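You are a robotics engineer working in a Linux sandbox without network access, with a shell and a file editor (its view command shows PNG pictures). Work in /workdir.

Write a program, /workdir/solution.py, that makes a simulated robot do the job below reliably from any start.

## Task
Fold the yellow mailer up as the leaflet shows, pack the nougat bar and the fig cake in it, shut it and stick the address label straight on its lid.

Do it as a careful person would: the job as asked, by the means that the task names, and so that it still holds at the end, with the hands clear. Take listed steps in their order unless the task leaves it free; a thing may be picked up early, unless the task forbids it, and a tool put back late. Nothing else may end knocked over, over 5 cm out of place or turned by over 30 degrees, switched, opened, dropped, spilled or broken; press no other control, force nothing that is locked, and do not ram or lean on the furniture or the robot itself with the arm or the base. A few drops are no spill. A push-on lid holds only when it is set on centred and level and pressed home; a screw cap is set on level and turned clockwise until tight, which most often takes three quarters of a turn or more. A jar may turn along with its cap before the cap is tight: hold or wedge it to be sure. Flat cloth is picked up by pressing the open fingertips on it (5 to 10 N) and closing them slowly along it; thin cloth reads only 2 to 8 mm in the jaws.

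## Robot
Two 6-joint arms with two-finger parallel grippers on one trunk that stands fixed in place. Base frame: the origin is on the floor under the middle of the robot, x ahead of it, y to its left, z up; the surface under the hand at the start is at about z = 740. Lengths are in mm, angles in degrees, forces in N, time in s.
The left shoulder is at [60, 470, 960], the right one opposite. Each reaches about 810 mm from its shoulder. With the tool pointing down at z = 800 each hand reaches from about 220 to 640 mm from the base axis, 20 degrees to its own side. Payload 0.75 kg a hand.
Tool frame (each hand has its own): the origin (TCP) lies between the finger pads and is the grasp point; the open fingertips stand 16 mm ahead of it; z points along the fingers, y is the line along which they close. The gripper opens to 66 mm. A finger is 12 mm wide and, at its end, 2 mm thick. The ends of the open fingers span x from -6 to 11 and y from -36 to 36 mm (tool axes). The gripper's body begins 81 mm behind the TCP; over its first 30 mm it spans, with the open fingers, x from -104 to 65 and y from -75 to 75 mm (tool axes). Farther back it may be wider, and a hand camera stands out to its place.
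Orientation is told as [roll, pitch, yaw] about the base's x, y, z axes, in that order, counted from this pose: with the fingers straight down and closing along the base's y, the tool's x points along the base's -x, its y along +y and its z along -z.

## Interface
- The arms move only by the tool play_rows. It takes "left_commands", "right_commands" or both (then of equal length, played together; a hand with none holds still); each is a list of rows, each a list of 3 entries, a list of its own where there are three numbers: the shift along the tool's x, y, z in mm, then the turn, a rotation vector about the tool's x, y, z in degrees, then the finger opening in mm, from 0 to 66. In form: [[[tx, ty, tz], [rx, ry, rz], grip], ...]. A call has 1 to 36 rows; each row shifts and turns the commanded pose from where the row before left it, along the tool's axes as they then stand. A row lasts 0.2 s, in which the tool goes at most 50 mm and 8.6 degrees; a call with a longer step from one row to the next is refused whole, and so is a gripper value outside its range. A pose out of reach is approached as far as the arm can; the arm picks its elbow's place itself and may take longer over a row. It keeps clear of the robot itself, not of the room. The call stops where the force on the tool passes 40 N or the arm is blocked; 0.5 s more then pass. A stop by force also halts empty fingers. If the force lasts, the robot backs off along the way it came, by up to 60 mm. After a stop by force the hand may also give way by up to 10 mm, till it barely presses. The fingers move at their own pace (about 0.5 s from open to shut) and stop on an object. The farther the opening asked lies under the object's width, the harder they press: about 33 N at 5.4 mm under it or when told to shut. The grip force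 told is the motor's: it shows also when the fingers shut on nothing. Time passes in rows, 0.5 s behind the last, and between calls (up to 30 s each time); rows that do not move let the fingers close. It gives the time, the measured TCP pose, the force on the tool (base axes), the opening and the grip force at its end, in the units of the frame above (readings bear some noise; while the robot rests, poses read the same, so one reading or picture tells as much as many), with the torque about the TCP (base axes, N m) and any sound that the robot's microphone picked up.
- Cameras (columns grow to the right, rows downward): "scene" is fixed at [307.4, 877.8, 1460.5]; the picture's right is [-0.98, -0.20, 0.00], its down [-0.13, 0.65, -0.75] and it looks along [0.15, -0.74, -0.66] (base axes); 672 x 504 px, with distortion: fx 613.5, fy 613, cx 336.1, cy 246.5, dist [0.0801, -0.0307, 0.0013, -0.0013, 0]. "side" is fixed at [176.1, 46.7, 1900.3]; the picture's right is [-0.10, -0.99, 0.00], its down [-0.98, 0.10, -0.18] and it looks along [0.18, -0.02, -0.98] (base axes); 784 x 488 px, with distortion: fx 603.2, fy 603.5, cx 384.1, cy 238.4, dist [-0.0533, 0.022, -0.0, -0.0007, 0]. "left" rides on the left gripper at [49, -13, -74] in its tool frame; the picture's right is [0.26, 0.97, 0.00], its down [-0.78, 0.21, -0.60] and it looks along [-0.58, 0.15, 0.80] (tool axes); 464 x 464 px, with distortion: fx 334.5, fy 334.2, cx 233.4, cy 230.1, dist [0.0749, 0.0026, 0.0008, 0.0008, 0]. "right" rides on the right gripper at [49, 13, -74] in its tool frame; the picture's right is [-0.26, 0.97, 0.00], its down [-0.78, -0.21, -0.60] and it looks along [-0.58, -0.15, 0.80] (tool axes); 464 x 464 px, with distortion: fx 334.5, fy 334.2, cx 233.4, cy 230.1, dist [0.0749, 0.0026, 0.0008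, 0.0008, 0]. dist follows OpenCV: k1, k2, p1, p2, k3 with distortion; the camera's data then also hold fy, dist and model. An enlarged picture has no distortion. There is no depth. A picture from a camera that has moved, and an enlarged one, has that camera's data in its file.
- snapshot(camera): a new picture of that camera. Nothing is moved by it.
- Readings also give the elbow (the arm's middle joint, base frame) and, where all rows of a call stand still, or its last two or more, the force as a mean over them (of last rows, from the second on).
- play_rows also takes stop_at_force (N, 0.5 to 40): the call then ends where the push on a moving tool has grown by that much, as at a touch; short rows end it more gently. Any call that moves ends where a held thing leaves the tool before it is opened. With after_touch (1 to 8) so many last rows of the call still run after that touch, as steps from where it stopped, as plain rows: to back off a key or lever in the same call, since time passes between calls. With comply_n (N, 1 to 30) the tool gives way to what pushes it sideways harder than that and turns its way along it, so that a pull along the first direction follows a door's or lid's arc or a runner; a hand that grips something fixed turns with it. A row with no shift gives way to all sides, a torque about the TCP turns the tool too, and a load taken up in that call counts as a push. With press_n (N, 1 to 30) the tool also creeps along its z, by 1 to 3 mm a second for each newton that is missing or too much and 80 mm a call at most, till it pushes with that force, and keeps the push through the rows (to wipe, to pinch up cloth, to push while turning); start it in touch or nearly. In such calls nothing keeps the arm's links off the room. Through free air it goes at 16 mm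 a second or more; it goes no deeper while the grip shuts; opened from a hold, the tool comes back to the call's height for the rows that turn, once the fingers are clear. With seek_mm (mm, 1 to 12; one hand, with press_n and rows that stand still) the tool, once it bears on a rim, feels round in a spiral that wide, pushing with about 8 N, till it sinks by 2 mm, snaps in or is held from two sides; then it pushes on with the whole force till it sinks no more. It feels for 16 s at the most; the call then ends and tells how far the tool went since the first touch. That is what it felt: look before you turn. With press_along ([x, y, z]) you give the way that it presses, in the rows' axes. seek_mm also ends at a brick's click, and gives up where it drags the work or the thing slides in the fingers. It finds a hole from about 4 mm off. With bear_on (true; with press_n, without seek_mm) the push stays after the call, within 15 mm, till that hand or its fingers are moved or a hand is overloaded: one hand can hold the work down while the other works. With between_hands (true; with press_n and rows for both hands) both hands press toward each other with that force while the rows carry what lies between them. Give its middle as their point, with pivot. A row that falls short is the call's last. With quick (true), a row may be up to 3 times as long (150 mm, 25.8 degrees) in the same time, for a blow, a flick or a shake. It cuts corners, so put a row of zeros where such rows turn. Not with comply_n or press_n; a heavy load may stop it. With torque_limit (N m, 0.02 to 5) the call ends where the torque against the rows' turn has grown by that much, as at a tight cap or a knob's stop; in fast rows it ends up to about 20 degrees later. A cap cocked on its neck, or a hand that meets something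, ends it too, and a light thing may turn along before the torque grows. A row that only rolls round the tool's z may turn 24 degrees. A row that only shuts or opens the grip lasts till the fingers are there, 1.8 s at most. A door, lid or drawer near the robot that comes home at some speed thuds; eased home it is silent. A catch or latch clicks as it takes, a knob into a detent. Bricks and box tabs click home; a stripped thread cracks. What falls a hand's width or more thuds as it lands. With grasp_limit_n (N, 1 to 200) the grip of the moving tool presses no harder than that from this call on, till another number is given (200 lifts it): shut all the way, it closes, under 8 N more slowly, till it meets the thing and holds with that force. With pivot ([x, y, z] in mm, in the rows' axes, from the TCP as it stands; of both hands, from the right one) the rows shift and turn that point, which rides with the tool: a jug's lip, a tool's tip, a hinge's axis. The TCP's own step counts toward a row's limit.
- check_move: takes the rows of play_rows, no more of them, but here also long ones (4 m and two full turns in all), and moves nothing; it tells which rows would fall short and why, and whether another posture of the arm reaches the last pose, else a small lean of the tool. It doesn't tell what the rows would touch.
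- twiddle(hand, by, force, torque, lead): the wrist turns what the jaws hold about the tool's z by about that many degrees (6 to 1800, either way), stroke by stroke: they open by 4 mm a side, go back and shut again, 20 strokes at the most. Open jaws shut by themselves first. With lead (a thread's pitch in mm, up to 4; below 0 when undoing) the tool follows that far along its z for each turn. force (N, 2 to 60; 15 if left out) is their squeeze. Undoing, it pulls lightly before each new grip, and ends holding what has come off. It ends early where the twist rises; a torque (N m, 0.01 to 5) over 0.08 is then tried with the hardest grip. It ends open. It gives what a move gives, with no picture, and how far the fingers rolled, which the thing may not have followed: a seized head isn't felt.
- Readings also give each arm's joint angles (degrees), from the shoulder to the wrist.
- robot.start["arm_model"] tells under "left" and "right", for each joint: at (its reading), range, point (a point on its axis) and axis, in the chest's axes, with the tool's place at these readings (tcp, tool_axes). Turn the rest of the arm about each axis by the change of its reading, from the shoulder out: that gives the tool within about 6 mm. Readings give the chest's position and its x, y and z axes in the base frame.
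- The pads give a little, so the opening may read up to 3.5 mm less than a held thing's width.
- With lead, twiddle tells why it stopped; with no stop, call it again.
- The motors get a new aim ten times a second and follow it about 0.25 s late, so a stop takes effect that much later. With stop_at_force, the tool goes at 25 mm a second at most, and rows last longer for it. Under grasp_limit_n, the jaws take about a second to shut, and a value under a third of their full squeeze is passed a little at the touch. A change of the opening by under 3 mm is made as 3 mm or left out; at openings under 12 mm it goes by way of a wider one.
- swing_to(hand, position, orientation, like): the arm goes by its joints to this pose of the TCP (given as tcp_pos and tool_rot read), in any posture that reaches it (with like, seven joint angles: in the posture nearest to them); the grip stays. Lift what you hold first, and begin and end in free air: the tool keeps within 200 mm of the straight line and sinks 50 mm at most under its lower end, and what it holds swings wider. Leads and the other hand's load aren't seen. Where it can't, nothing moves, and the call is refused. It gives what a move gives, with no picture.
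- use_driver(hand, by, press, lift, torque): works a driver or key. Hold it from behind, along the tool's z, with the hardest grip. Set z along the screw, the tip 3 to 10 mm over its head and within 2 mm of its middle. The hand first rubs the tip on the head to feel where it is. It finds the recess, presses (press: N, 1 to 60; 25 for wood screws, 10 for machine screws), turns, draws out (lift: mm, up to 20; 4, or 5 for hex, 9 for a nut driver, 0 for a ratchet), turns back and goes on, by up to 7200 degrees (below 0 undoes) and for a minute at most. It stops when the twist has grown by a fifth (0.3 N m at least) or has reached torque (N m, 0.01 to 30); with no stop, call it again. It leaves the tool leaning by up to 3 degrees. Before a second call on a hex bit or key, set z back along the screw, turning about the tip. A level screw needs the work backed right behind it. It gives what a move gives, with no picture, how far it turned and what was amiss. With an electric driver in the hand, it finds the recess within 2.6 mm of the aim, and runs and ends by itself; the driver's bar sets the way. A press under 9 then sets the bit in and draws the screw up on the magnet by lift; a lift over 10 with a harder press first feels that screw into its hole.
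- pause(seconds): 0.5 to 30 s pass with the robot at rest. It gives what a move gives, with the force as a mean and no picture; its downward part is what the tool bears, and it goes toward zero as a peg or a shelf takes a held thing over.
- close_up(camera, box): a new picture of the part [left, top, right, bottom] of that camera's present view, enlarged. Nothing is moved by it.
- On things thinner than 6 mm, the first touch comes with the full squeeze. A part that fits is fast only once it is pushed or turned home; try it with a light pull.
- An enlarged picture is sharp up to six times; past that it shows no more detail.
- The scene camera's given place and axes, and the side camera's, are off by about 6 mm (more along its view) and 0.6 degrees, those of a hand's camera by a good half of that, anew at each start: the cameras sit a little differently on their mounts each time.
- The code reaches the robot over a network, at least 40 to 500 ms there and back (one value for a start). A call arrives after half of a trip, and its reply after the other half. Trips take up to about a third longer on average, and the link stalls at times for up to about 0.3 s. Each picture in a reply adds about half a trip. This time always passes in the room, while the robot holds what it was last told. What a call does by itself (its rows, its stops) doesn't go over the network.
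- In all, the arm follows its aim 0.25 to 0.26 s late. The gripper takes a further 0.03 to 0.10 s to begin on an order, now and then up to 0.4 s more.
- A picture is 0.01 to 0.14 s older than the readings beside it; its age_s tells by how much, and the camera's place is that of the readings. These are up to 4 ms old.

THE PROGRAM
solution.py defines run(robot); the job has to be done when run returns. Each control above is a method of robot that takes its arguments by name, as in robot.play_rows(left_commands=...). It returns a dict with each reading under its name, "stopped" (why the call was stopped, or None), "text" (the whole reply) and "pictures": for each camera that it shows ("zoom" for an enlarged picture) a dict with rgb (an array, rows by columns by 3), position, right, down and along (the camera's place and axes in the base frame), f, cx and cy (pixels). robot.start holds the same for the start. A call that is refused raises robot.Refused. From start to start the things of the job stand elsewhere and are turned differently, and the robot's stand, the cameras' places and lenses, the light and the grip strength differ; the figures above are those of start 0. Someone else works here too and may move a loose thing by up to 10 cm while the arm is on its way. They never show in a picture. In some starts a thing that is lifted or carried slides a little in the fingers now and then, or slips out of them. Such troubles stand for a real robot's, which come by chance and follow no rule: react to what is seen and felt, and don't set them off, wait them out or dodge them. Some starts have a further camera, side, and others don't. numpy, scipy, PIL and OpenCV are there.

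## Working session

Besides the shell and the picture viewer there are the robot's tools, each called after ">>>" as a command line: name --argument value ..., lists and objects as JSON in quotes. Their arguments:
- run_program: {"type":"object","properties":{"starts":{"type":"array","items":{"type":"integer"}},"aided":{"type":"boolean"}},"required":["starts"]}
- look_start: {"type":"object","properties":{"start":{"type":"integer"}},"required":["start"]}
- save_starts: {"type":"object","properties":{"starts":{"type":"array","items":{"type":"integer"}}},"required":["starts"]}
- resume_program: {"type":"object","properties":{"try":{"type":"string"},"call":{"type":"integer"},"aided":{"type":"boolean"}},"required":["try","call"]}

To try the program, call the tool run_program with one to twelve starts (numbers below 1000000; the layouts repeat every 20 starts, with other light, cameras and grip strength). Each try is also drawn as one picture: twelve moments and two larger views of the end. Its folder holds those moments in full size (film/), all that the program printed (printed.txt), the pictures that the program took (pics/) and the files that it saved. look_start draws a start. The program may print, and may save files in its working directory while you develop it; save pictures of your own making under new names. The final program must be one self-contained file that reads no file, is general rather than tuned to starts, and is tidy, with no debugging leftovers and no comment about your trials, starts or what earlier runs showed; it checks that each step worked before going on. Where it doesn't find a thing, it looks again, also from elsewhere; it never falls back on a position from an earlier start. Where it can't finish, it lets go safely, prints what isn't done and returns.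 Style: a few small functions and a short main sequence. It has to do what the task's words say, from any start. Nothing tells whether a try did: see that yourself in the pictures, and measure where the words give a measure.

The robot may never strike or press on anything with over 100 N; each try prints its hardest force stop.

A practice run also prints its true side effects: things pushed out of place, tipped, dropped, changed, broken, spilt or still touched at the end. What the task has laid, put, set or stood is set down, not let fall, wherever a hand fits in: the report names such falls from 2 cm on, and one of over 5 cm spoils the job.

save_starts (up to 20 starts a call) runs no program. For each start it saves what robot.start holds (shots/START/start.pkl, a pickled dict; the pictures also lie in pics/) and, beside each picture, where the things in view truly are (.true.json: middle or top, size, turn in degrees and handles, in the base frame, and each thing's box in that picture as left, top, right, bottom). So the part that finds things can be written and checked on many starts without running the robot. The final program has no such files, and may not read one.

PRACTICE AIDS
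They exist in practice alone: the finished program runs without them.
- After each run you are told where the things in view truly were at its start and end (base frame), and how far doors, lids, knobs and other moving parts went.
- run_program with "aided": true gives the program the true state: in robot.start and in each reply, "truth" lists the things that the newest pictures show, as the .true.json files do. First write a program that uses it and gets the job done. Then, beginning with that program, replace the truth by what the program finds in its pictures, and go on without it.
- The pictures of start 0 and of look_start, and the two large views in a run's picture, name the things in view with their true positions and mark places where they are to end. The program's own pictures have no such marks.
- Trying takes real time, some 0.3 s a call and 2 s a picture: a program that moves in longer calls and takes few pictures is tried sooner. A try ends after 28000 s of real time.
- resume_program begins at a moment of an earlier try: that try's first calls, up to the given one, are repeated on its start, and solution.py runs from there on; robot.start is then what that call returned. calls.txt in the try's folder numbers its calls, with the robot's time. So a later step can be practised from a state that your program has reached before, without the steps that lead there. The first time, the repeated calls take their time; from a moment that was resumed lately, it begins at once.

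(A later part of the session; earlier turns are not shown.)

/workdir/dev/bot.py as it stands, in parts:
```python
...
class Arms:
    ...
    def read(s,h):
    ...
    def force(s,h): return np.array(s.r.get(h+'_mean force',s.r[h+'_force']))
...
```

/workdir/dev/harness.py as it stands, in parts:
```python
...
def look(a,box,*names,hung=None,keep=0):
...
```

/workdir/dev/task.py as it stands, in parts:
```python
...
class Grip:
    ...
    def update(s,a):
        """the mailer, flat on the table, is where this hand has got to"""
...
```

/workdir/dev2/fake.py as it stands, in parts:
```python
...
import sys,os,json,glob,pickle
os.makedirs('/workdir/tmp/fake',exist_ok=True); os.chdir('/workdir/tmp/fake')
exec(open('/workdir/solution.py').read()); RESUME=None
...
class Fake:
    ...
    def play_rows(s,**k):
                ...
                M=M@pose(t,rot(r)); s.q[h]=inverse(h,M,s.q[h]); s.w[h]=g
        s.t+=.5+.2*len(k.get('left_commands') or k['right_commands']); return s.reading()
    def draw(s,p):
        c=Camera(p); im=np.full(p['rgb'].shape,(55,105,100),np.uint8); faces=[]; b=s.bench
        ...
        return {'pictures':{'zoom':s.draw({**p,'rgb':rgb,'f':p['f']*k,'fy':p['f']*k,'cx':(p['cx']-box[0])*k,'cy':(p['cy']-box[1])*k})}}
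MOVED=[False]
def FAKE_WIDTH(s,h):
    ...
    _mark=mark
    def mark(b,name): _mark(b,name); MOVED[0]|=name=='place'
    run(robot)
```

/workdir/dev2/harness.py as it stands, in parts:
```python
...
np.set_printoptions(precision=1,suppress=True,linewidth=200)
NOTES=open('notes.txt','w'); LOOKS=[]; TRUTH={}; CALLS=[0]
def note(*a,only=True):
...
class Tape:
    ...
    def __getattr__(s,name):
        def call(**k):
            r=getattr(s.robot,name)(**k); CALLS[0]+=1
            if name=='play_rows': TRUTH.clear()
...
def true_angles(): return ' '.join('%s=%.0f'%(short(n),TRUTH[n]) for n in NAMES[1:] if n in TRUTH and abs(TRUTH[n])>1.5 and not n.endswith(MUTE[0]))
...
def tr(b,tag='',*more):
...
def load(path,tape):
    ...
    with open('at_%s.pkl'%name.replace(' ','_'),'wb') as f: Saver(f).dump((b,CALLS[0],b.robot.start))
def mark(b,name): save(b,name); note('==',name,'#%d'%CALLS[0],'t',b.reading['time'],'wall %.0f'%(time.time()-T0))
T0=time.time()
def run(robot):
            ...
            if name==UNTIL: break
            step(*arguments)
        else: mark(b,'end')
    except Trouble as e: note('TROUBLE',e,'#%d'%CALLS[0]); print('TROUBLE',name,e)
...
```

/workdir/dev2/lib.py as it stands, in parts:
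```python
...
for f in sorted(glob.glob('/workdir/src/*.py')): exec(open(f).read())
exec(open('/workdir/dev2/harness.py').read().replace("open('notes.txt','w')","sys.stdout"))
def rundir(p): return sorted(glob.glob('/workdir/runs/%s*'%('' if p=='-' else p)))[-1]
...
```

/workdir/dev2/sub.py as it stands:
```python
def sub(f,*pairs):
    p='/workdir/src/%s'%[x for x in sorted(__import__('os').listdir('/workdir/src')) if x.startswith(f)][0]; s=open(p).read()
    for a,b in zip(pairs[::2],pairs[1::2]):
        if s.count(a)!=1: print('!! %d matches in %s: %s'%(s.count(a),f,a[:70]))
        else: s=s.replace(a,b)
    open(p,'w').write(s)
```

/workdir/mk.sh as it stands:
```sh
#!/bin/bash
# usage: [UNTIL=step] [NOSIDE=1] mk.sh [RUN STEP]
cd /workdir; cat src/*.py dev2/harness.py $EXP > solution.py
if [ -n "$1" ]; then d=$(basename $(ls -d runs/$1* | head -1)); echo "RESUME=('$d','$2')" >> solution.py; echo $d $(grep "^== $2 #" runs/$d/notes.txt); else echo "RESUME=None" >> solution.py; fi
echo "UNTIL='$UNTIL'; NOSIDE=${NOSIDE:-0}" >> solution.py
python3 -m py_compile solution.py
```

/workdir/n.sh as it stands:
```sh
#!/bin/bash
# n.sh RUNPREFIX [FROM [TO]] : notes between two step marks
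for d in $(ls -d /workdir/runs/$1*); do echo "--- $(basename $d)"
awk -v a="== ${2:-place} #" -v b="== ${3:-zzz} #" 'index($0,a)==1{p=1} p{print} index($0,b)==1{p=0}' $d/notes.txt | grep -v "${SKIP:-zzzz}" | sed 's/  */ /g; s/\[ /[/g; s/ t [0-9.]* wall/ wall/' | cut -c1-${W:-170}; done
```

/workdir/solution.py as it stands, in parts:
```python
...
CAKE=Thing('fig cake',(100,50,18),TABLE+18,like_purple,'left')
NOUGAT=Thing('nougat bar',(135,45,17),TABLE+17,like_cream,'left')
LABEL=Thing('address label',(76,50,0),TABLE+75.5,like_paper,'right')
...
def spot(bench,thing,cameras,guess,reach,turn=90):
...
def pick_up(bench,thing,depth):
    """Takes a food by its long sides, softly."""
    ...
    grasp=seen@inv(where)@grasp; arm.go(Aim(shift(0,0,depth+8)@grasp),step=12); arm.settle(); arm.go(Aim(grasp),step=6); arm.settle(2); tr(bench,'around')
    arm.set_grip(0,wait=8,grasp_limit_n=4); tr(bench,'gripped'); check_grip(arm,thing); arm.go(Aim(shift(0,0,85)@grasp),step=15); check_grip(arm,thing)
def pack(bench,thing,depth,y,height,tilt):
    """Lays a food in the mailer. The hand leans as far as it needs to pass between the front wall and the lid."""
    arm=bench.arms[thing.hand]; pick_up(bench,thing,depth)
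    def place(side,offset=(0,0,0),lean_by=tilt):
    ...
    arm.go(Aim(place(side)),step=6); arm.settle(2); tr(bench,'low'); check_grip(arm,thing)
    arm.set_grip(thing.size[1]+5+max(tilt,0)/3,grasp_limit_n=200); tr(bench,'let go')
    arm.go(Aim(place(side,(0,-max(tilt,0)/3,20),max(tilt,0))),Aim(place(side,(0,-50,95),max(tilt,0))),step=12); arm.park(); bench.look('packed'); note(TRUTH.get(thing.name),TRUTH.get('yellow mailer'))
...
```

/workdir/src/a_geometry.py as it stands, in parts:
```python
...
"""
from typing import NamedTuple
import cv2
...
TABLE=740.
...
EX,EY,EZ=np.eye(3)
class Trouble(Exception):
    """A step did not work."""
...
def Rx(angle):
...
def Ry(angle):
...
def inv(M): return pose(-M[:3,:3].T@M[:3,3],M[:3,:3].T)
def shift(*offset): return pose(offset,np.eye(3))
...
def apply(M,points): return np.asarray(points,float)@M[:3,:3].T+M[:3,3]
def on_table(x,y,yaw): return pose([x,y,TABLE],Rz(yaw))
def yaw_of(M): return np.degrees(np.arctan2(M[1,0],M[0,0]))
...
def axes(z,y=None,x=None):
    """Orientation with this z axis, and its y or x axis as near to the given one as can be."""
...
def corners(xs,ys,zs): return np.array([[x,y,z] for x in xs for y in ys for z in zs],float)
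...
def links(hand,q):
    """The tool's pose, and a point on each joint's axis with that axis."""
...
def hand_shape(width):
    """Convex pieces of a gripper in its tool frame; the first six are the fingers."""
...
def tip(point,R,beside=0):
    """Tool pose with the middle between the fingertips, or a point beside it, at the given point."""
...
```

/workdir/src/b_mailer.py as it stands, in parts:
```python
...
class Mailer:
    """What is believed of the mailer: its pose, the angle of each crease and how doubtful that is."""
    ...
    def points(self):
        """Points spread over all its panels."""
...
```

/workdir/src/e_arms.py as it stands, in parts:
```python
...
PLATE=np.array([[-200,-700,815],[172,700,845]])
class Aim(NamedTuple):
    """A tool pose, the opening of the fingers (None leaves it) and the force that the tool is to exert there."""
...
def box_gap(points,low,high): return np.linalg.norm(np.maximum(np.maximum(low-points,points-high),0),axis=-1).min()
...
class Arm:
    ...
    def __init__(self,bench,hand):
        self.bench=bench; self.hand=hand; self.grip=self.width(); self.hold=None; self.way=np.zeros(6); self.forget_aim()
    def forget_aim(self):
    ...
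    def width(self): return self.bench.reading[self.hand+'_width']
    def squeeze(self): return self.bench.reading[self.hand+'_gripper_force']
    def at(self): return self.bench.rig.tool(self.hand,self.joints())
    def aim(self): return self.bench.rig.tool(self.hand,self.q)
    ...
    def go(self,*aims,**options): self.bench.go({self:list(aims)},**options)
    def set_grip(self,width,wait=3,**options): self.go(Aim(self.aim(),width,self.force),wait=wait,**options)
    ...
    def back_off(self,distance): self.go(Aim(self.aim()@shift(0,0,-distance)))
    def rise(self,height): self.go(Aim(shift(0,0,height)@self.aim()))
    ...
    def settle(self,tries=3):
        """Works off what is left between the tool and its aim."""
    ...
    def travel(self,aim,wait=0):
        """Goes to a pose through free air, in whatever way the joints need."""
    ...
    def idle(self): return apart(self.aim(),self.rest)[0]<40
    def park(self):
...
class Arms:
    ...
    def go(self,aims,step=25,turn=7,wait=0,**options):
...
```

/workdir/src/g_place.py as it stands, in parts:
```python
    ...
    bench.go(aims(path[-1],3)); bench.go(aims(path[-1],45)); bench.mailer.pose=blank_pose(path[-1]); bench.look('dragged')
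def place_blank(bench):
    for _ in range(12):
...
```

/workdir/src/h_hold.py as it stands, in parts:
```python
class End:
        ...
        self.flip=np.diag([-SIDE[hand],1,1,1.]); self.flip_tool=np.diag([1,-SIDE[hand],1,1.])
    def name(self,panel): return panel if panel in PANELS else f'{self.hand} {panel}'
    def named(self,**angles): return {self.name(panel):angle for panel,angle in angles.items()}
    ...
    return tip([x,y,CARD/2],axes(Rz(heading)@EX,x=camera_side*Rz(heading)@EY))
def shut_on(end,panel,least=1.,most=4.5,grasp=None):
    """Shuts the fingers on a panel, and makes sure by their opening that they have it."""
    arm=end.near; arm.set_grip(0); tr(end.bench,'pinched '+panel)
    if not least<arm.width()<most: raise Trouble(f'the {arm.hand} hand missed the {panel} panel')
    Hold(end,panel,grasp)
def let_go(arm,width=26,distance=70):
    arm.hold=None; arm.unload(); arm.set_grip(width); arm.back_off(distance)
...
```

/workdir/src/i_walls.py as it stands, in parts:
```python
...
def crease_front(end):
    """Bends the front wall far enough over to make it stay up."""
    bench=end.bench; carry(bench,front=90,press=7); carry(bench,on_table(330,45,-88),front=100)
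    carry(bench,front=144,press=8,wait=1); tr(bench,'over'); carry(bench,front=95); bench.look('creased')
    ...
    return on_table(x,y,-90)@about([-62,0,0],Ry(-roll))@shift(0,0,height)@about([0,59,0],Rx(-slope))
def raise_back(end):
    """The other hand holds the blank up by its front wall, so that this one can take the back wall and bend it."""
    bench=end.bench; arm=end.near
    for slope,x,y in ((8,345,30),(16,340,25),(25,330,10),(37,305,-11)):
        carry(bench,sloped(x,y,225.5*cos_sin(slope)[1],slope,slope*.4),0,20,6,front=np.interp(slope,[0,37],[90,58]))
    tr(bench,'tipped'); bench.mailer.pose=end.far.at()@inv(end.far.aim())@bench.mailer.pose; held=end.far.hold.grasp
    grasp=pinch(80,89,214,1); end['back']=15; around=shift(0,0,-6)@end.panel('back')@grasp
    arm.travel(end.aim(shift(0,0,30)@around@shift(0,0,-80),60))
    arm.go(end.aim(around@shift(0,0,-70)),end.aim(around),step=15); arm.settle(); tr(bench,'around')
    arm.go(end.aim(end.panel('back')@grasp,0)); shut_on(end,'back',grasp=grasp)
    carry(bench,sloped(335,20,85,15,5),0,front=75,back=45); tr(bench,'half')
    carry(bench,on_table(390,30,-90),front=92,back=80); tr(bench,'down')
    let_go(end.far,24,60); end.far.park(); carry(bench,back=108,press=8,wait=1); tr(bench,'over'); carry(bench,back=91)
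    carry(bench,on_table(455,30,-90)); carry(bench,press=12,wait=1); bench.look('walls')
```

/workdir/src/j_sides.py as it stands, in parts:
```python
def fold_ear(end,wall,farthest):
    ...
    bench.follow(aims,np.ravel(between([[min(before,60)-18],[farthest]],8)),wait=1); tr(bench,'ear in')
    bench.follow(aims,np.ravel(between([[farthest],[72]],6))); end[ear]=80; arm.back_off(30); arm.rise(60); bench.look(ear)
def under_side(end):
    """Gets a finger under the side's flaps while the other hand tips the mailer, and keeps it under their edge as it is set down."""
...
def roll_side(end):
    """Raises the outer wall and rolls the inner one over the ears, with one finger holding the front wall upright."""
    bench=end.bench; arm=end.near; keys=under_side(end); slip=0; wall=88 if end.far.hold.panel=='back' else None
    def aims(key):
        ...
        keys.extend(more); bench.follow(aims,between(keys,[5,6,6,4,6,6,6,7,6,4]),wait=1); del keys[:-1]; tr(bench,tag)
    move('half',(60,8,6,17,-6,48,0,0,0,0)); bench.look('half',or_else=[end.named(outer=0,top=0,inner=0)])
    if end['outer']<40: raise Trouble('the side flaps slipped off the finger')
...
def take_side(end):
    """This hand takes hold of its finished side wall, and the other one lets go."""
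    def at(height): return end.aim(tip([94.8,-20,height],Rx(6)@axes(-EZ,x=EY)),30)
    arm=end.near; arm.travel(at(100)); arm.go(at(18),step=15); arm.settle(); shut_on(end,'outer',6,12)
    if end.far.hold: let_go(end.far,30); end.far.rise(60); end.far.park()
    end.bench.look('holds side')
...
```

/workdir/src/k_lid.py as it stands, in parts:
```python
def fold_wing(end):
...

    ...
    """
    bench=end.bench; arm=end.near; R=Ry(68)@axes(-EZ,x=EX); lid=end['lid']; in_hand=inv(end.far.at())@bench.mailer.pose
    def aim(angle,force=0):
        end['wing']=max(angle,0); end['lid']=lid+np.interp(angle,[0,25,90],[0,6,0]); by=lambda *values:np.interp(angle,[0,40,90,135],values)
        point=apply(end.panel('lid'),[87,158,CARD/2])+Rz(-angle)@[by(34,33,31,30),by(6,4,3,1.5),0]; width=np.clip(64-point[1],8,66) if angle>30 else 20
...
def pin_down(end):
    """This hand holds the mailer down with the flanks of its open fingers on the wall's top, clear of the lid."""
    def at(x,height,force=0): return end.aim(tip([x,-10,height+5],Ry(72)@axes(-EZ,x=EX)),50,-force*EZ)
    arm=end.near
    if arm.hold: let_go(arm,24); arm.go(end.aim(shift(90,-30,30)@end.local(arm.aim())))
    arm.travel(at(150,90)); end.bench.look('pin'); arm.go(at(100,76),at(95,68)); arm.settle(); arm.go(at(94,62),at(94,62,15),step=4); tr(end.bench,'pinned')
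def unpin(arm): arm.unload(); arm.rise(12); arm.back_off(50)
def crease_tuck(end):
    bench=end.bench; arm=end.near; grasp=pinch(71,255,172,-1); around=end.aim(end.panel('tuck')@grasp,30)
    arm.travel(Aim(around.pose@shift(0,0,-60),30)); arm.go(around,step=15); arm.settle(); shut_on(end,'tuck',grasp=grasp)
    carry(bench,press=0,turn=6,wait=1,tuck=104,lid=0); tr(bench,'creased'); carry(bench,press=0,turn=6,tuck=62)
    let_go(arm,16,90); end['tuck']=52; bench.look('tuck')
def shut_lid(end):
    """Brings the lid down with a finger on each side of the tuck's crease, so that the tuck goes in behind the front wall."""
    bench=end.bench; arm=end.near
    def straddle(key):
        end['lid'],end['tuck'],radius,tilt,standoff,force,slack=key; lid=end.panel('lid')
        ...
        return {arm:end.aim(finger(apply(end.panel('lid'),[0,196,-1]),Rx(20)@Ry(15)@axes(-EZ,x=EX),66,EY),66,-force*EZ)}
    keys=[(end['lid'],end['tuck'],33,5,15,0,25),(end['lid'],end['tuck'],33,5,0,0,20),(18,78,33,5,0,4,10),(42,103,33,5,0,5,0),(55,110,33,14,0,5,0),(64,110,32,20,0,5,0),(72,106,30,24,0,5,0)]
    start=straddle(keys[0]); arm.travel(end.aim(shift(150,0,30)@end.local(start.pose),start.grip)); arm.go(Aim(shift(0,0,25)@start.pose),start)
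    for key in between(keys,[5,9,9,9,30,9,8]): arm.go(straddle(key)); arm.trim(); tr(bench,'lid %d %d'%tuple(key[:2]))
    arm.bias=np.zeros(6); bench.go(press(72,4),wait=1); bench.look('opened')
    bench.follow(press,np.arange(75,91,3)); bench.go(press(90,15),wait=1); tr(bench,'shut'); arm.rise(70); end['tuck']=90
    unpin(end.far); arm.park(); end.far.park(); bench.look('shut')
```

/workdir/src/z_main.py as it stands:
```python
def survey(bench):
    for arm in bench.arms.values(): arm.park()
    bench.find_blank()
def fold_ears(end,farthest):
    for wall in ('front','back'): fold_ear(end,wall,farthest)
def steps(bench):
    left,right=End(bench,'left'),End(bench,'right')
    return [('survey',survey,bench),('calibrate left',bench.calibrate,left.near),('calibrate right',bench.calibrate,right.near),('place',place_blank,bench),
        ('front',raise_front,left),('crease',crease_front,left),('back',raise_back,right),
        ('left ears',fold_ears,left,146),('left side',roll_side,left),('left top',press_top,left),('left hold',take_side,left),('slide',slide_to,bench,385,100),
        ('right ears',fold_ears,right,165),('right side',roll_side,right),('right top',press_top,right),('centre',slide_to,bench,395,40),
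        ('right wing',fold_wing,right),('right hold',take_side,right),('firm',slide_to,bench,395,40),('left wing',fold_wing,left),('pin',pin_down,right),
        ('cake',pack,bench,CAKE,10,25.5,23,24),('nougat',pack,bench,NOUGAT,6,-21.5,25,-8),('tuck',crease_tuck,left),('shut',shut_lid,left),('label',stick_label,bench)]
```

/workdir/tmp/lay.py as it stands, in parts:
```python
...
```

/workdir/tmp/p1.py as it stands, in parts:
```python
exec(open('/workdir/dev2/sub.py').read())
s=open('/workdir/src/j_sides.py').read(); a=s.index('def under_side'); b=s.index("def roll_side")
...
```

View /workdir/runs/075_start14/film.png

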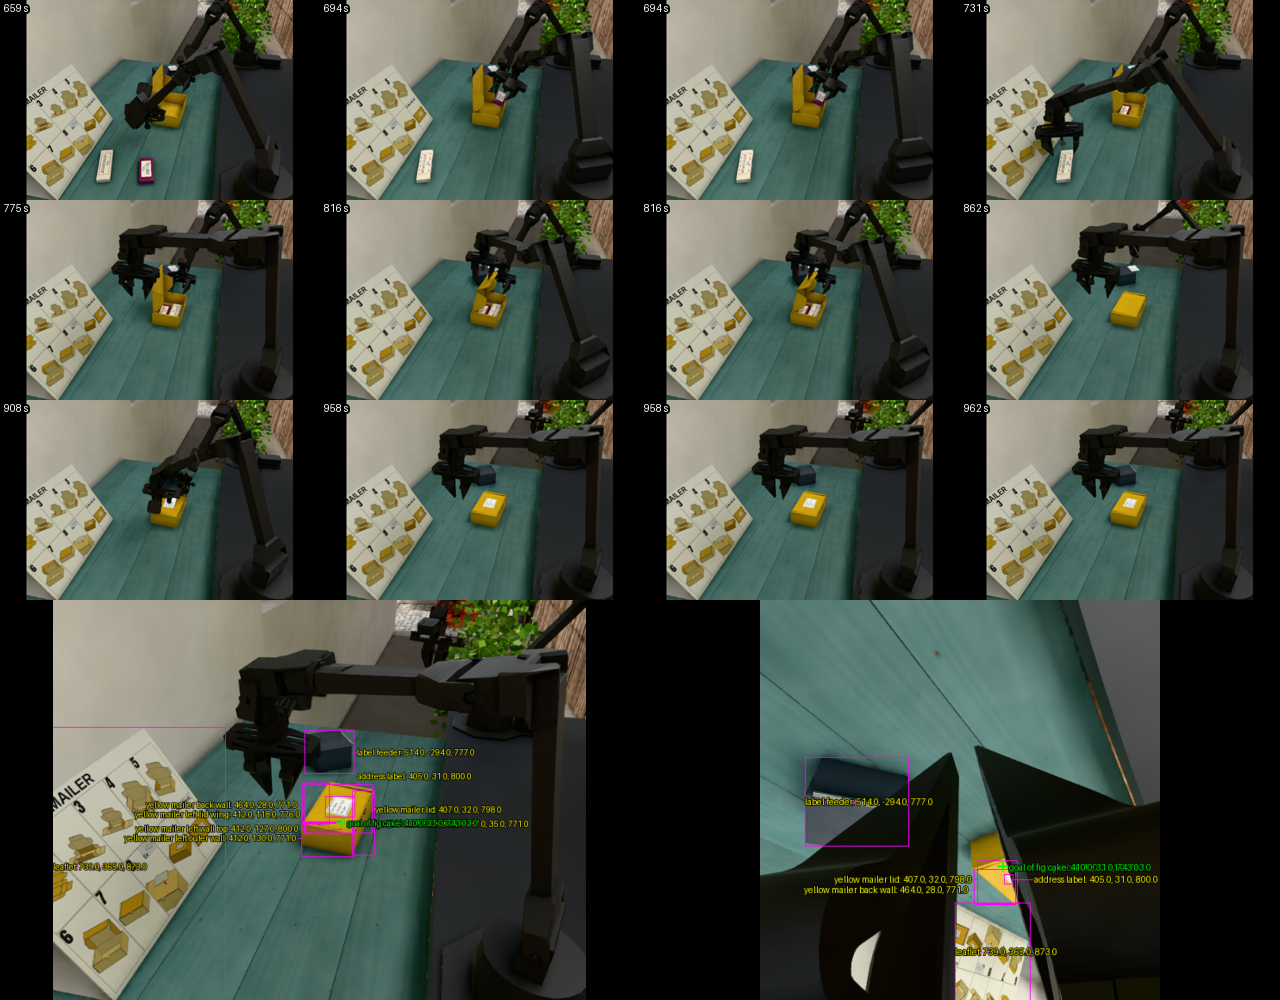

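```bash
cd /workdir; ./n.sh 075 label
```

```text
--- 075_start14
== label #507 wall 665
spot address label #509 scsi 0.81 [465 -319 816 -55] e[-1 8 0 0]
spot address label #511 ri 0.91 [467 -321 816 -55] e[1 6 0 0]
 . at label #519 wiL=92 R e[-1 0 0] w24.2 g0 [-8. 54. 78. 52. 100. -53.]
look label #532 scsileri 0.84 [403 38 0 -93] e[-3 4 0] front=89 back=92 lid=84(91) tuck=88 wiL=90 wiR=94(134)?
spot address label #536 scsileri 0.76 [403 32 829 -91] e[-3 5 -18 0]
slip [2.6 0. -0. ] 1.0000000000001716
 . low #549 front=89 lid=91 tuck=89 wiL=92 wiR=133 L e[1 2 -6] w29.6 g0 R e[-1 0 1] w0.0 g33 
 . held #554 front=89 lid=91 tuck=88 wiL=92 wiR=134 L e[0 2 -1] w29.2 g0 R e[-1 0 -2] w0.0 g33 
 . dab #560 front=89 back=91 lid=92 tuck=88 wiL=92 wiR=134 L e[3 -2 -2] w30.0 g1 R e[1 0 5] w8.2 g0 
 . dab #563 front=89 back=91 lid=92 tuck=88 wiL=92 wiR=134 L e[3 0 -2] w29.6 g0 R e[1 0 5] w8.2 g0 
 . dab #566 front=89 back=91 lid=92 tuck=88 wiL=92 wiR=134 L e[2 0 -2] w29.6 g0 R e[1 0 6] w8.2 g0 
 . dab #569 front=89 back=91 lid=92 tuck=88 wiL=92 wiR=134 L e[2 -1 -2] w29.6 g0 R e[1 0 7] w8.2 g0 
look labelled #577 scsileri 0.89 [404 36 0 -93] e[-2 4 1] front=89 back=92 lid=83(92) tuck=87 wiL=89 wiR=94(134)?
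spot address label #581 scsileri 0.96 [403 37 801 -93] e[-2 6 0 0]
stuck [1.2 0.6]
== end #581 wall 969
```

```bash
cd /workdir; ls runs/075_start14 | head -20; ls runs/075_start14/pics | wc -l; ls -l --time-style=full-iso runs/075_start14/pics | awk '{print $7,$9}' | grep png | head -30; tail -22 runs/075_start14/calls.txt | cut -c1-150; for r in 068 069 070 071 072 073 074; do grep -h "^==" runs/$r*/notes.txt | awk '{printf "%s ",$0} END{print ""}' | sed 's/== //g; s/wall //g' | cut -c1-700; done
```

```text
at_end.pkl
at_label.pkl
calls.txt
film
film.png
looks.pkl
notes.txt
pics
printed.txt
solution.py
40
00:00:00.000000000 561_right.png
00:00:00.000000000 562_zoom.png
00:00:00.000000000 563_zoom.png
00:00:00.000000000 565_right.png
00:00:00.000000000 584_zoom.png
00:00:00.000000000 585_zoom.png
00:00:00.000000000 586_left.png
00:00:00.000000000 587_right.png
00:00:00.000000000 588_zoom.png
00:00:00.000000000 589_zoom.png
00:00:00.000000000 590_left.png
00:00:00.000000000 591_right.png
00:00:00.000000000 631_zoom.png
00:00:00.000000000 632_zoom.png
00:00:00.000000000 633_left.png
00:00:00.000000000 634_right.png
00:00:00.000000000 635_zoom.png
00:00:00.000000000 636_zoom.png
00:00:00.000000000 637_left.png
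00:00:00.000000000 638_right.png
560 930.2 s play_rows
561 931.4 s play_rows
562 932.4 s play_rows
563 934.7 s play_rows
564 935.9 s play_rows
565 936.9 s play_rows
566 939.2 s play_rows
567 940.4 s play_rows
568 941.4 s play_rows
569 943.8 s play_rows
570 944.9 s play_rows
571 946.3 s play_rows
572 952.1 s play_rows
573 957.8 s play_rows
574 958.1 s close_up
575 958.5 s close_up
576 958.8 s snapshot
577 959.2 s snapshot
578 960.8 s close_up
579 961.2 s close_up
580 961.6 s snapshot
581 961.9 s snapshot
front #58 t 142.0 1 crease #111 t 220.1 226 back #119 t 233.9 279 left ears #142 t 276.7 439 left side #162 t 314.6 574 left top #206 t 391.1 841 left hold #212 t 404.0 872 
left side #162 t 314.6 504 left top #204 t 385.1 756 left hold #210 t 397.2 794 
left side #162 t 314.6 2 left top #217 t 395.4 313 left hold #223 t 405.5 340 slide #237 t 423.9 412 right ears #242 t 429.6 436 right side #260 t 470.0 574 right top #294 t 532.1 799 centre #300 t 541.9 829 right wing #306 t 551.1 871 right hold #315 t 571.7 962 firm #328 t 593.4 1038 left wing #333 t 599.1 1060 pin #342 t 617.6 1140 tuck #356 t 640.0 1184 shut #372 t 666.9 1287 
right wing #306 t 551.1 798 
right wing #306 t 551.1 3 right hold #328 t 580.9 115 firm #342 t 605.9 212 left wing #347 t 610.2 228 pin #369 t 639.1 343 cake #383 t 662.3 391 nougat #418 t 719.0 590 tuck #454 t 778.7 807 shut #469 t 806.3 902 
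right wing #306 t 551.1 3 right hold #328 t 581.6 126 firm #342 t 606.1 217 left wing #347 t 610.2 233 pin #369 t 638.9 345 cake #383 t 660.7 383 
cake #383 t 660.7 357 nougat #420 t 717.9 545 tuck #456 t 774.7 748 shut #471 t 802.3 846 label #507 t 850.6 998 
```

```bash
cd /workdir && cat > tmp/e.py <<'E'
exec(open('/workdir/dev2/sub.py').read())
sub('a','from typing import NamedTuple','from contextlib import suppress\nfrom typing import NamedTuple')
sub('e',"self.hold=None; self.way","self.hold=self.picked_at=None; self.way")
sub('h','''def shut_on(end,panel,least=1.,most=4.5,grasp=None):
    """Shuts the fingers on a panel, and makes sure by their opening that they have it."""
    arm=end.near; arm.set_grip(0); tr(end.bench,'pinched '+panel)
    if not least<arm.width()<most: raise Trouble(f'the {arm.hand} hand missed the {panel} panel')
    Hold(end,panel,grasp)
''','''def shut_on(end,panel,grasp=None):
    """Shuts the fingers on a panel, and makes sure by their opening that they have it."""
    arm=end.near; least,most=(6,12) if panel=='outer' else (1,4.5); arm.set_grip(0); tr(end.bench,'pinched '+panel)
    if not least<arm.width()<most: raise Trouble(f'the {arm.hand} hand missed the {panel} panel')
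    Hold(end,panel,grasp)
def take(end,panel,grasp):
    """Goes to a panel along the fingers and pinches it. The grasp is the tool's pose on the flat blank."""
    arm=end.near; around=end.aim(end.panel(panel)@grasp,30)
    arm.travel(Aim(around.pose@shift(0,0,-72),30)); arm.go(around,step=15); arm.settle(); shut_on(end,panel,grasp)
''')
sub('j','''    def at(height): return end.aim(tip([94.8,-20,height],Rx(6)@axes(-EZ,x=EY)),30)
    arm=end.near; arm.travel(at(100)); arm.go(at(18),step=15); arm.settle(); shut_on(end,'outer',6,12)
''','''    take(end,'outer',inv(end.panel('outer'))@tip([94.8,-20,18],Rx(6)@axes(-EZ,x=EY)))
''')
sub('k','''    bench=end.bench; arm=end.near; grasp=pinch(71,255,172,-1); around=end.aim(end.panel('tuck')@grasp,30)
    arm.travel(Aim(around.pose@shift(0,0,-60),30)); arm.go(around,step=15); arm.settle(); shut_on(end,'tuck',grasp=grasp)
''','''    bench=end.bench; arm=end.near; take(end,'tuck',pinch(71,255,172,-1))
''',
"tip([x,-10,height+5],Ry(72)@axes(-EZ,x=EX)),50,-force*EZ)","tip([x,-14,height+5],Ry(75)@axes(-EZ,x=EX)),46,-force*EZ)",
"arm.go(at(100,76),at(95,68)); arm.settle(); arm.go(at(94,62),at(94,62,15),step=4)","arm.go(at(101,76),at(97,68)); arm.settle(); arm.go(at(96,62),at(96,62,15),step=4)",
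"bench.go(press(72,4),wait=1); bench.look('opened')\n","bench.go(press(72,4),wait=1); unpin(end.far); end.far.park(); bench.look('opened')\n",
"    unpin(end.far); arm.park(); end.far.park(); bench.look('shut')","    arm.park(); bench.look('shut',or_else=[{'lid':60,'tuck':70},{'lid':30,'tuck':70}])\n    if end['lid']<76: raise Trouble('the lid does not stay shut')",
"(18,78,33,5,0,4,10),(42,103,33,5,0,5,0),(55,110,33,14,0,5,0),(64,110,32,20,0,5,0),(72,106,30,24,0,5,0)]","(18,78,33,5,0,4,10),(42,103,33,5,0,5,0),(55,110,33,14,0,5,0),(64,110,32,20,0,5,0),(72,106,30,24,0,5,0)]\n    keys=[(max(key[0],min(end['lid'],55)),max(key[1],end['tuck']),*key[2:]) for key in keys]")
sub('l',"arm.set_grip(0,wait=8,grasp_limit_n=4); tr(bench,'gripped')","arm.picked_at=grasp; arm.set_grip(0,wait=8,grasp_limit_n=4); tr(bench,'gripped')",
"grasp_limit_n=200); tr(bench,'let go')","grasp_limit_n=200); arm.picked_at=None; tr(bench,'let go')")
sub('i',"""def raise_back(end):
    \"\"\"The other hand holds the blank up by its front wall, so that this one can take the back wall and bend it.\"\"\"
    bench=end.bench; arm=end.near
""","""BACK_GRASP=pinch(80,89,214,1)
def hand_over(end):
    \"\"\"The other hand holds the blank up by its front wall, so that this one can take the back wall.\"\"\"
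    bench=end.bench; arm=end.near
""","@bench.mailer.pose; held=end.far.hold.grasp\n    grasp=pinch(80,89,214,1); end['back']=15; around=shift(0,0,-6)@end.panel('back')@grasp",
"@bench.mailer.pose\n    end['back']=15; around=shift(0,0,-6)@end.panel('back')@BACK_GRASP",
"arm.go(end.aim(end.panel('back')@grasp,0)); shut_on(end,'back',grasp=grasp)","arm.go(end.aim(end.panel('back')@BACK_GRASP,0)); shut_on(end,'back',BACK_GRASP)",
"    carry(bench,on_table(390,30,-90),front=92,back=80)","""def raise_back(end):
    bench=end.bench
    if end['back']<45: hand_over(end)
    else: take(end,'back',BACK_GRASP)
    carry(bench,on_table(390,30,-90),front=92,back=80)""")
sub('j',"arm.back_off(30); arm.rise(60); bench.look(ear)","arm.back_off(30); arm.rise(60)\n    bench.look(ear,or_else=[end.named(**{ear:angle}) for angle in (0,45)])",
"keys=under_side(end); slip=0","slip=0",
"    move('half',(60,8,6","""    if end['outer']<25: keys=under_side(end)
    else:
        keys=[(end['outer']-15,end['top'],end['inner'],20,-6,48,0,0,0,0)]; start=aims(keys[0])[arm]
        arm.travel(Aim(start.pose@shift(0,0,-60),0)); arm.go(start,step=15)
    move('half',(60,8,6""")
open('/workdir/src/z_main.py','w').write('''def survey(bench):
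    for arm in bench.arms.values(): arm.park()
    bench.find_blank()
def fold_ears(end,farthest):
    for wall in ('front','back'):
        for extra in (0,8,14):
            if end[wall+' ear']<72: fold_ear(end,wall,min(farthest+extra,172))
        if end[wall+' ear']<65: raise Trouble(f'the {end.hand} {wall} ear does not stay folded')
def steps(bench):
    left,right=End(bench,'left'),End(bench,'right')
    return [('survey',survey,bench),('calibrate left',bench.calibrate,left.near),('calibrate right',bench.calibrate,right.near),('place',place_blank,bench),
        ('front',raise_front,left),('crease',crease_front,left),('back',raise_back,right),
        ('left ears',fold_ears,left,146),('left side',roll_side,left),('left top',press_top,left),('left hold',take_side,left),('slide',slide_to,bench,385,100),
        ('right ears',fold_ears,right,165),('right side',roll_side,right),('right top',press_top,right),('centre',slide_to,bench,395,40),
        ('right wing',fold_wing,right),('right hold',take_side,right),('firm',slide_to,bench,395,40),('left wing',fold_wing,left),
        ('cake',pack,bench,CAKE,10,25.5,23,24),('nougat',pack,bench,NOUGAT,6,-21.5,25,-8),('tuck',crease_tuck,left),('shut',shut_lid,left),('label',stick_label,bench)]
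''')
open('/workdir/src/y_recover.py','w').write('''def withdraw(arm):
    """A hand puts back what it carries, lets go and gets out of the way."""
    arm.hold=None; arm.forget_aim()
    if arm.picked_at is not None and arm.squeeze()>1.5 and arm.width()>10:
        with suppress(Trouble): arm.travel(Aim(shift(0,0,50)@arm.picked_at)); arm.go(Aim(arm.picked_at),step=8)
    arm.picked_at=None; arm.set_grip(min(arm.width()+16,66),grasp_limit_n=200)
    if arm.idle(): return
    for way_out in (arm.back_off,arm.rise):
        with suppress(Trouble): way_out(45)
    arm.park()
def set_down(bench,before):
    """Clears the hands away, except those that still hold the mailer: they set it down where it was before."""
    holders=[arm for arm in bench.arms.values() if arm.hold and arm.hold.panel!='tuck' and arm.width()>.8]
    for arm in bench.arms.values():
        if arm not in holders: withdraw(arm)
    if holders:
        bench.mailer.pose=holders[0].aim()@inv(holders[0].hold.pose())@bench.mailer.pose
        angles={name:max(before.angles[name],45) for name in (arm.hold.end.name(arm.hold.panel) for arm in holders)}
        carry(bench,before.pose,**angles); carry(bench,press=12,wait=1)
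def start_over(bench,before,holds):
    """Gets back to how things stood before a step, as far as the creases let it."""
    set_down(bench,before)
    for arm in bench.arms.values():
        if arm.hold and arm.hold not in holds: withdraw(arm)
    if before is None: return
    mailer=bench.mailer; bent={name:angle-before.angles[name] for name,angle in mailer.angles.items() if abs(angle-before.angles[name])>8}
    for name in bent: mailer.doubt[name]=14
    if not any(arm.hold for arm in bench.arms.values()): mailer.pose=on_table(*mailer.pose[:2,3],yaw_of(mailer.pose))
    bench.look('again',or_else=[{name:before.angles[name]+share*bend for name,bend in bent.items()} for share in (0,.35,.7)])
    for hold in holds:
        if not hold.end.near.hold:
            take(hold.end,hold.panel,hold.grasp); carry(bench,before.pose,**{hold.end.name(hold.panel):before.angles[hold.end.name(hold.panel)]})
            carry(bench,press=12,wait=1); bench.look('held again')
def attempt(bench,name,step,*arguments):
    """Does a step, again if need be. Tells whether it worked; if not, the hands have let go."""
    holds=[arm.hold for arm in bench.arms.values() if arm.hold]; before=bench.mailer and Mailer(bench.mailer.pose,bench.mailer.angles)
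    for tried in range(4):
        try:
            if tried: start_over(bench,before,holds)
            step(*arguments); return True
        except (Trouble,bench.robot.Refused) as trouble: print(f'{name}: {trouble}'); note('TROUBLE',trouble,'#%d'%CALLS[0],true_angles())
    with suppress(Trouble,bench.robot.Refused): set_down(bench,before)
    for arm in bench.arms.values():
        with suppress(Trouble,bench.robot.Refused): withdraw(arm)
    return False
''')
sub('k','''    arm=end.near
    if arm.hold: let_go(arm,24)''','''    arm=end.near
    if arm.force[2]<0 and not arm.hold: return
    if arm.hold: let_go(arm,24)''',
"bench=end.bench; arm=end.near; take(end,'tuck'","bench=end.bench; arm=end.near; pin_down(end.other()); take(end,'tuck'",
"""so that the tuck goes in behind the front wall.\"\"\"
    bench=end.bench; arm=end.near
""","""so that the tuck goes in behind the front wall.\"\"\"
    bench=end.bench; arm=end.near; pin_down(end.other())
""")
sub('h',"    def name(self,panel)","    def other(self): return End(self.bench,self.far.hand)\n    def name(self,panel)")
sub('l',"arm=bench.arms[thing.hand]; pick_up(bench,thing,depth)","arm=bench.arms[thing.hand]; pin_down(End(bench,thing.hand).other()); pick_up(bench,thing,depth)")
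s=open('/workdir/dev2/harness.py').read()
s=s.replace("            step(*arguments)\n","            if not attempt(b,name,step,*arguments): note('GAVE UP'); break\n")
s=s.replace("r=getattr(s.robot,name)(**k); CALLS[0]+=1","t=time.time(); r=getattr(s.robot,name)(**k); CALLS[0]+=1; SPENT[name=='play_rows']+=time.time()-t")
s=s.replace("CALLS=[0]","CALLS=[0]; SPENT=[0,0]").replace("'wall %.0f'%(time.time()-T0))","'wall %.0f'%(time.time()-T0),'pic %.0f rows %.0f cpu %.0f'%(*SPENT,time.process_time()))")
open('/workdir/dev2/harness.py','w').write(s)
E
python3 tmp/e.py; ./mk.sh; python3 tmp/lay.py
```

```text
 0 |  324  -52  -77 |  542  318  -71 |  403  312   29 |  391 -365 -125 | [307, 877, 1460]
 1 |  514   -8   89 |  523  313 -134 |  381  317   62 |  394 -289 -103 | [-306, 946, 2253]
 2 |  498   13   91 |  408  324  156 |  525  443  117 |  421 -281 -109 | [99, 857, 1566]
 3 |  233  138  -81 |  449  485  -53 |  238  419 -154 |  465 -336  -73 | [81, 1180, 1713]
 4 |  346   89 -155 |  496  336  102 |  253  360 -156 |  246 -306  -70 | [339, -515, 1708]
 5 |  340   -4 -116 |  457  350 -177 |  298  340    9 |  510 -318 -110 | [-38, 1190, 2142]
 6 |  293    1 -102 |  381  505  155 |  289  340  135 |  347 -287  -77 | [80, 789, 1523]
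 7 |  295   36 -105 |  451  324  111 |  308  386  -15 |  396 -347  -78 | [126, 614, 1684]
 8 |  354  -46  -77 |  476  322  155 |  397  473   17 |  485 -268  -84 | [751, -357, 1669]
 9 |  331   -2  172 |  267  380 -151 |  432  287   11 |  391 -366  -63 | [-272, 683, 1939]
10 |  360  169  174 |  460  310  -13 |  487  407 -175 |  468 -319  -58 | [262, 943, 1411]
11 |  333   -6  -96 |  501  412   69 |  291  330  147 |  477 -396  -68 | [581, 749, 1519]
12 |  400   37   61 |  433  518   79 |  287  420  -59 |  429 -290  -79 | [34, 894, 1528]
13 |  352   33 -171 |  372  493  -62 |  391  322 -119 |  344 -318  -85 | [156, 889, 1548]
14 |  311  121  -84 |  556  412  -69 |  407  398  109 |  466 -327  -55 | [224, 920, 1394]
15 |  328   93  -89 |  535  417 -134 |  511  614  117 |  383 -261  -93 | [128, 1006, 1448]
16 |  345  136 -122 |  529  378  163 |  306  571  108 |  303 -289 -100 | [99, 27, 1882]
17 |  322   10  -80 |  236  471    7 |  367  356 -175 |  292 -278  -91 | [-299, 960, 1666]
18 |  332   57  -64 |  465  350   77 |  233  334  106 |  331 -349  -76 | [272, 885, 1535]
19 |  256   45 -116 |  355  379   10 |  438  526  -45 |  293 -313  -82 | [138, 961, 1457]
```

```bash
cd /workdir && cat > tmp/l2.py <<'E'
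import json,glob
for s in range(20):
    T={}
    for f in sorted(glob.glob(f'/workdir/shots/{s}/pics/*.true.json')):
        for t in json.load(open(f))['things']: T[t['name']]=t
    print(s,*[(n[:6],T[n]['centre'],T[n].get('size'),T[n].get('yaw')) for n in T if not n.startswith(('yellow','nougat','fig','address'))])
E
python3 tmp/l2.py | sed 's/\.0//g; s/, / /g'
```

```text
0
1 ('label ' [451 -303 777] [120 118 75] -103)
2 ('label ' [476 -300 777] [120 118 75] -109)
3
4 ('label ' [301 -287 777] [120 118 75] -70)
5
6
7
8
9
10
11
12
13 ('leafle' [707 467 873] [420 193 265] -89)
14
15
16
17
18
19
```

```bash
cd /workdir && cat > tmp/e.py <<'E'
s=open('/workdir/dev2/fake.py').read()
s=s.replace("""        s.t+=.5+.2*len""","""                s.clash(h,M)
        if s.bench and s.bench.mailer is not None and MOVED[0] and STEP[0]!='place':
            for n,(B,size,_) in s.blocks.items():
                if n not in GONE: s.low('mailer',n,box_gap(apply(inv(B),s.bench.mailer.points()),-np.array(size)/[2,2,1],np.array(size)*[.5,.5,0]))
        s.t+=.5+.2*len""")
s=s.replace("    def draw(s,p):","""    def low(s,a,n,g):
        k=(STEP[0],a,n)
        if g<LOW.get(k,12): LOW[k]=g
    def clash(s,h,M):
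        j=links(h,s.q[h])[1]; P=[p for p in hand_shape(s.w[h])]; P=apply(M,np.concatenate([p+(p[::-1]-p)*t for p in P for t in (0,.2,.4)]+[p+(np.roll(p,1,0)-p)*.5 for p in P]+[p+(np.roll(p,2,0)-p)*.5 for p in P]))
        P=np.r_[P,np.concatenate([j[2]+(j[3]-j[2])*t+corners(*[(-23,23)]*3) for t in (.6,.8,1)])]
        s.low(h,'plate',box_gap(P,*PLATE))
        if P[:,2].min()<TABLE-4: s.low(h,'table',P[:,2].min()-TABLE)
        for n,(B,size,_) in s.blocks.items():
            if n in GONE or n=='label' or (n,STEP[0]) in (('fig cake','cake'),('nougat bar','nougat')): continue
            L=apply(inv(B),P)+[0,0,size[2]/2]; d=np.abs(L)-np.array(size)/2; s.low(h,n,(np.linalg.norm(np.maximum(d,0),axis=1)+np.minimum(d.max(1),0)).min())
    def draw(s,p):""")
s=s.replace("MOVED=[False]","MOVED=[False]; STEP=['']; LOW={}; GONE={'label'}")
s=s.replace("MOVED[0]|=name=='place'","""MOVED[0]|=name=='place'; STEP[0]=name; GONE.update({'nougat':['fig cake'],'tuck':['nougat bar']}.get(name,[]))""")
s=s.replace("    run(robot)","""    _pack=pack
    def check_grip(arm,thing): pass
    run(robot); print(sys.argv[1],'END',STEP[0],'; '.join('%s %s-%s %.0f'%(*k,g) for k,g in LOW.items()))""")
s=s.replace("os.makedirs('/workdir/tmp/fake',exist_ok=True); os.chdir('/workdir/tmp/fake')","D='/workdir/tmp/fake/'+sys.argv[1]; os.makedirs(D,exist_ok=True); os.chdir(D)")
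s=s.replace("if k!=","if k!=")
open('/workdir/dev2/fake.py','w').write(s)
E
python3 tmp/e.py; export OMP_NUM_THREADS=1 OPENBLAS_NUM_THREADS=1; time (python3 dev2/fake.py 9 & python3 dev2/fake.py 15; wait); grep "^==" tmp/fake/9/notes.txt | cut -c1-70 | tail -30
```

```text
label: the label is not in the fingers
label: the label is not in the fingers
label: the label is not in the fingers
label: the label is not in the fingers
15 END label place right-feeder -0; back right-feeder -2; left hold right-feeder -8; right wing right-feeder 9; cake right-feeder -14; shut right-feeder -14; label right-feeder 4
label: the label is not in the fingers
label: the label is not in the fingers
label: the label is not in the fingers
label: the label is not in the fingers
9 END label back mailer-fig cake 6; left ears mailer-fig cake 7; left ears left-fig cake 3; left side mailer-fig cake 4; left side left-fig cake -1; label right-feeder 3
== survey #0 t 0.0 wall 0 pic 0 rows 0 cpu 1
== calibrate left #8 t 8.8 wall 3 pic 0 rows 0 cpu 3
== calibrate right #25 t 42.3 wall 7 pic 0 rows 0 cpu 8
== place #38 t 68.0 wall 14 pic 0 rows 0 cpu 15
== front #72 t 112.5 wall 20 pic 0 rows 1 cpu 20
== crease #97 t 147.7 wall 25 pic 0 rows 1 cpu 25
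== back #105 t 157.5 wall 27 pic 0 rows 1 cpu 26
== left ears #127 t 190.9 wall 29 pic 0 rows 1 cpu 28
== left side #147 t 220.3 wall 37 pic 0 rows 1 cpu 36
== left top #205 t 272.3 wall 50 pic 1 rows 1 cpu 49
== left hold #208 t 276.4 wall 50 pic 1 rows 1 cpu 49
== slide #219 t 289.4 wall 51 pic 1 rows 1 cpu 50
== right ears #224 t 292.2 wall 52 pic 1 rows 1 cpu 51
== right side #242 t 324.8 wall 59 pic 1 rows 2 cpu 57
== right top #280 t 370.2 wall 65 pic 1 rows 2 cpu 64
== centre #283 t 374.3 wall 65 pic 1 rows 2 cpu 64
== right wing #290 t 382.6 wall 67 pic 1 rows 2 cpu 65
== right hold #313 t 403.7 wall 69 pic 1 rows 2 cpu 68
== firm #324 t 420.9 wall 71 pic 1 rows 2 cpu 69
== left wing #329 t 422.7 wall 72 pic 1 rows 2 cpu 70
== cake #351 t 441.8 wall 74 pic 1 rows 2 cpu 72
== nougat #387 t 486.0 wall 80 pic 1 rows 2 cpu 78
== tuck #410 t 516.8 wall 86 pic 1 rows 2 cpu 84
== shut #422 t 536.4 wall 87 pic 1 rows 2 cpu 85
== label #458 t 571.6 wall 92 pic 1 rows 3 cpu 90
real	2m4.569s
user	3m57.252s
sys	0m1.547s
```

```bash
cd /workdir && cat > tmp/e.py <<'E'
exec(open('/workdir/dev2/sub.py').read())
sub('g',"def place_blank(bench):",'''def lane(bench,x,y,left=235,right=240):
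    """The y nearest to a wanted one that leaves so much room to the things on the left and on the right, about some x."""
    things=bench.things(); ys=things[np.abs(things[:,0]-x)<85,1]
    low,high=ys[ys<-120].max(initial=-999)+right,ys[ys>120].min(initial=999)-left; note('lane',x,y,low,high)
    return np.clip(np.clip(y,low,high) if low<high else (2*low+high)/3,y-50,y+60)
def place_blank(bench):''')
sub('i',"on_table(330,45,-88)","on_table(330,lane(bench,330,45),-88)",
"""    for slope,x,y in ((8,345,30),(16,340,25),(25,330,10),(37,305,-11)):
        carry(bench,sloped(x,y,""","""    for slope,x,aside in ((8,345,10),(16,340,5),(25,330,-10),(37,305,-31)):
        carry(bench,sloped(x,y+aside,""","def hand_over(end):","def hand_over(end,y):","sloped(335,20,85","sloped(335,y,85",
"""    bench=end.bench
    if end['back']<45: hand_over(end)""","""    bench=end.bench; y=lane(bench,380,20,right=265)
    if end['back']<45: hand_over(end,y)""","on_table(390,30,-90)","on_table(390,y+10,-90)","on_table(455,30,-90)","on_table(455,lane(bench,465,30,left=255),-90)")
sub('j',"let_go(end.far,30); end.far.rise(60); end.far.park()","let_go(end.far,30,25); end.far.rise(60); end.far.back_off(45); end.far.park()")
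sub('z',"('centre',slide_to,bench,395,40)","('centre',slide_to,bench,395,90)","('firm',slide_to,bench,395,40)","('firm',slide_to,bench,395,90)")
s=open('/workdir/dev2/fake.py').read()
s=s.replace("if g<LOW.get(k,12): LOW[k]=g","if g<LOW.get(k,(12,))[0]: LOW[k]=g,CALLS[0]").replace("'%s %s-%s %.0f'%(*k,g)","'%s %s-%s %.0f#%d'%(*k,*g)")
s=s.replace("    _pack=pack\n","    _spot=spot\n    def spot(b,t,c,g,*a): return (1,g) if t is LABEL and a[0]<50 else _spot(b,t,c,g,*a)\n")
open('/workdir/dev2/fake.py','w').write(s)
open('/workdir/fakes.sh','w').write('''#!/bin/bash
export OMP_NUM_THREADS=1 OPENBLAS_NUM_THREADS=1; cd /workdir
printf "%s\\n" "$@" | xargs -P2 -I{} python3 dev2/fake.py {} > tmp/fakes.txt 2>&1; cat tmp/fakes.txt | cut -c1-330
''')
E
python3 tmp/e.py; chmod +x fakes.sh; ./mk.sh; ./fakes.sh 15 9 1 8 2 17 16 4
```

```text
15 END end place right-feeder -0#42; left hold right-feeder 9#190; label right-feeder 4#443
right ears: the right front ear does not stay folded
right ears: the right front ear does not stay folded
right ears: the right front ear does not stay folded
right ears: the right front ear does not stay folded
9 END right ears back mailer-fig cake 6#114; left ears left-fig cake 9#129; left side left-fig cake 8#149
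8 END end back right-feeder -2#89; left ears left-nougat bar 8#118; left side left-nougat bar 9#128; left side mailer-feeder 11#169; left top mailer-feeder 10#184; left hold mailer-feeder 10#187; left hold right-feeder 8#192; label right-feeder 5#440
right ears: the right front ear does not stay folded
1 END end place left-leaflet 1#71; place right-feeder 11#72; front mailer-leaflet 9#89; back mailer-fig cake 10#131; left ears left-fig cake 9#146; left ears mailer-nougat bar 12#154; left ears left-nougat bar 7#156; left side mailer-nougat bar 9#164; left side left-nougat bar 1#166; label right-feeder 5#534
2 END end place right-feeder -0#85; left ears left-nougat bar 10#168; left side left-nougat bar 8#178; label right-feeder 5#500
17 END end place right-feeder -12#45; nougat left-plate 1#377; label right-plate 0#449; label right-feeder 3#447
16 END end label right-plate 0#433; label right-feeder 4#435
4 END end crease mailer-feeder 11#87; left ears left-nougat bar 10#129; left side left-nougat bar 7#139; right side right-plate 10#256; label right-plate 0#467; label right-feeder 4#466
```

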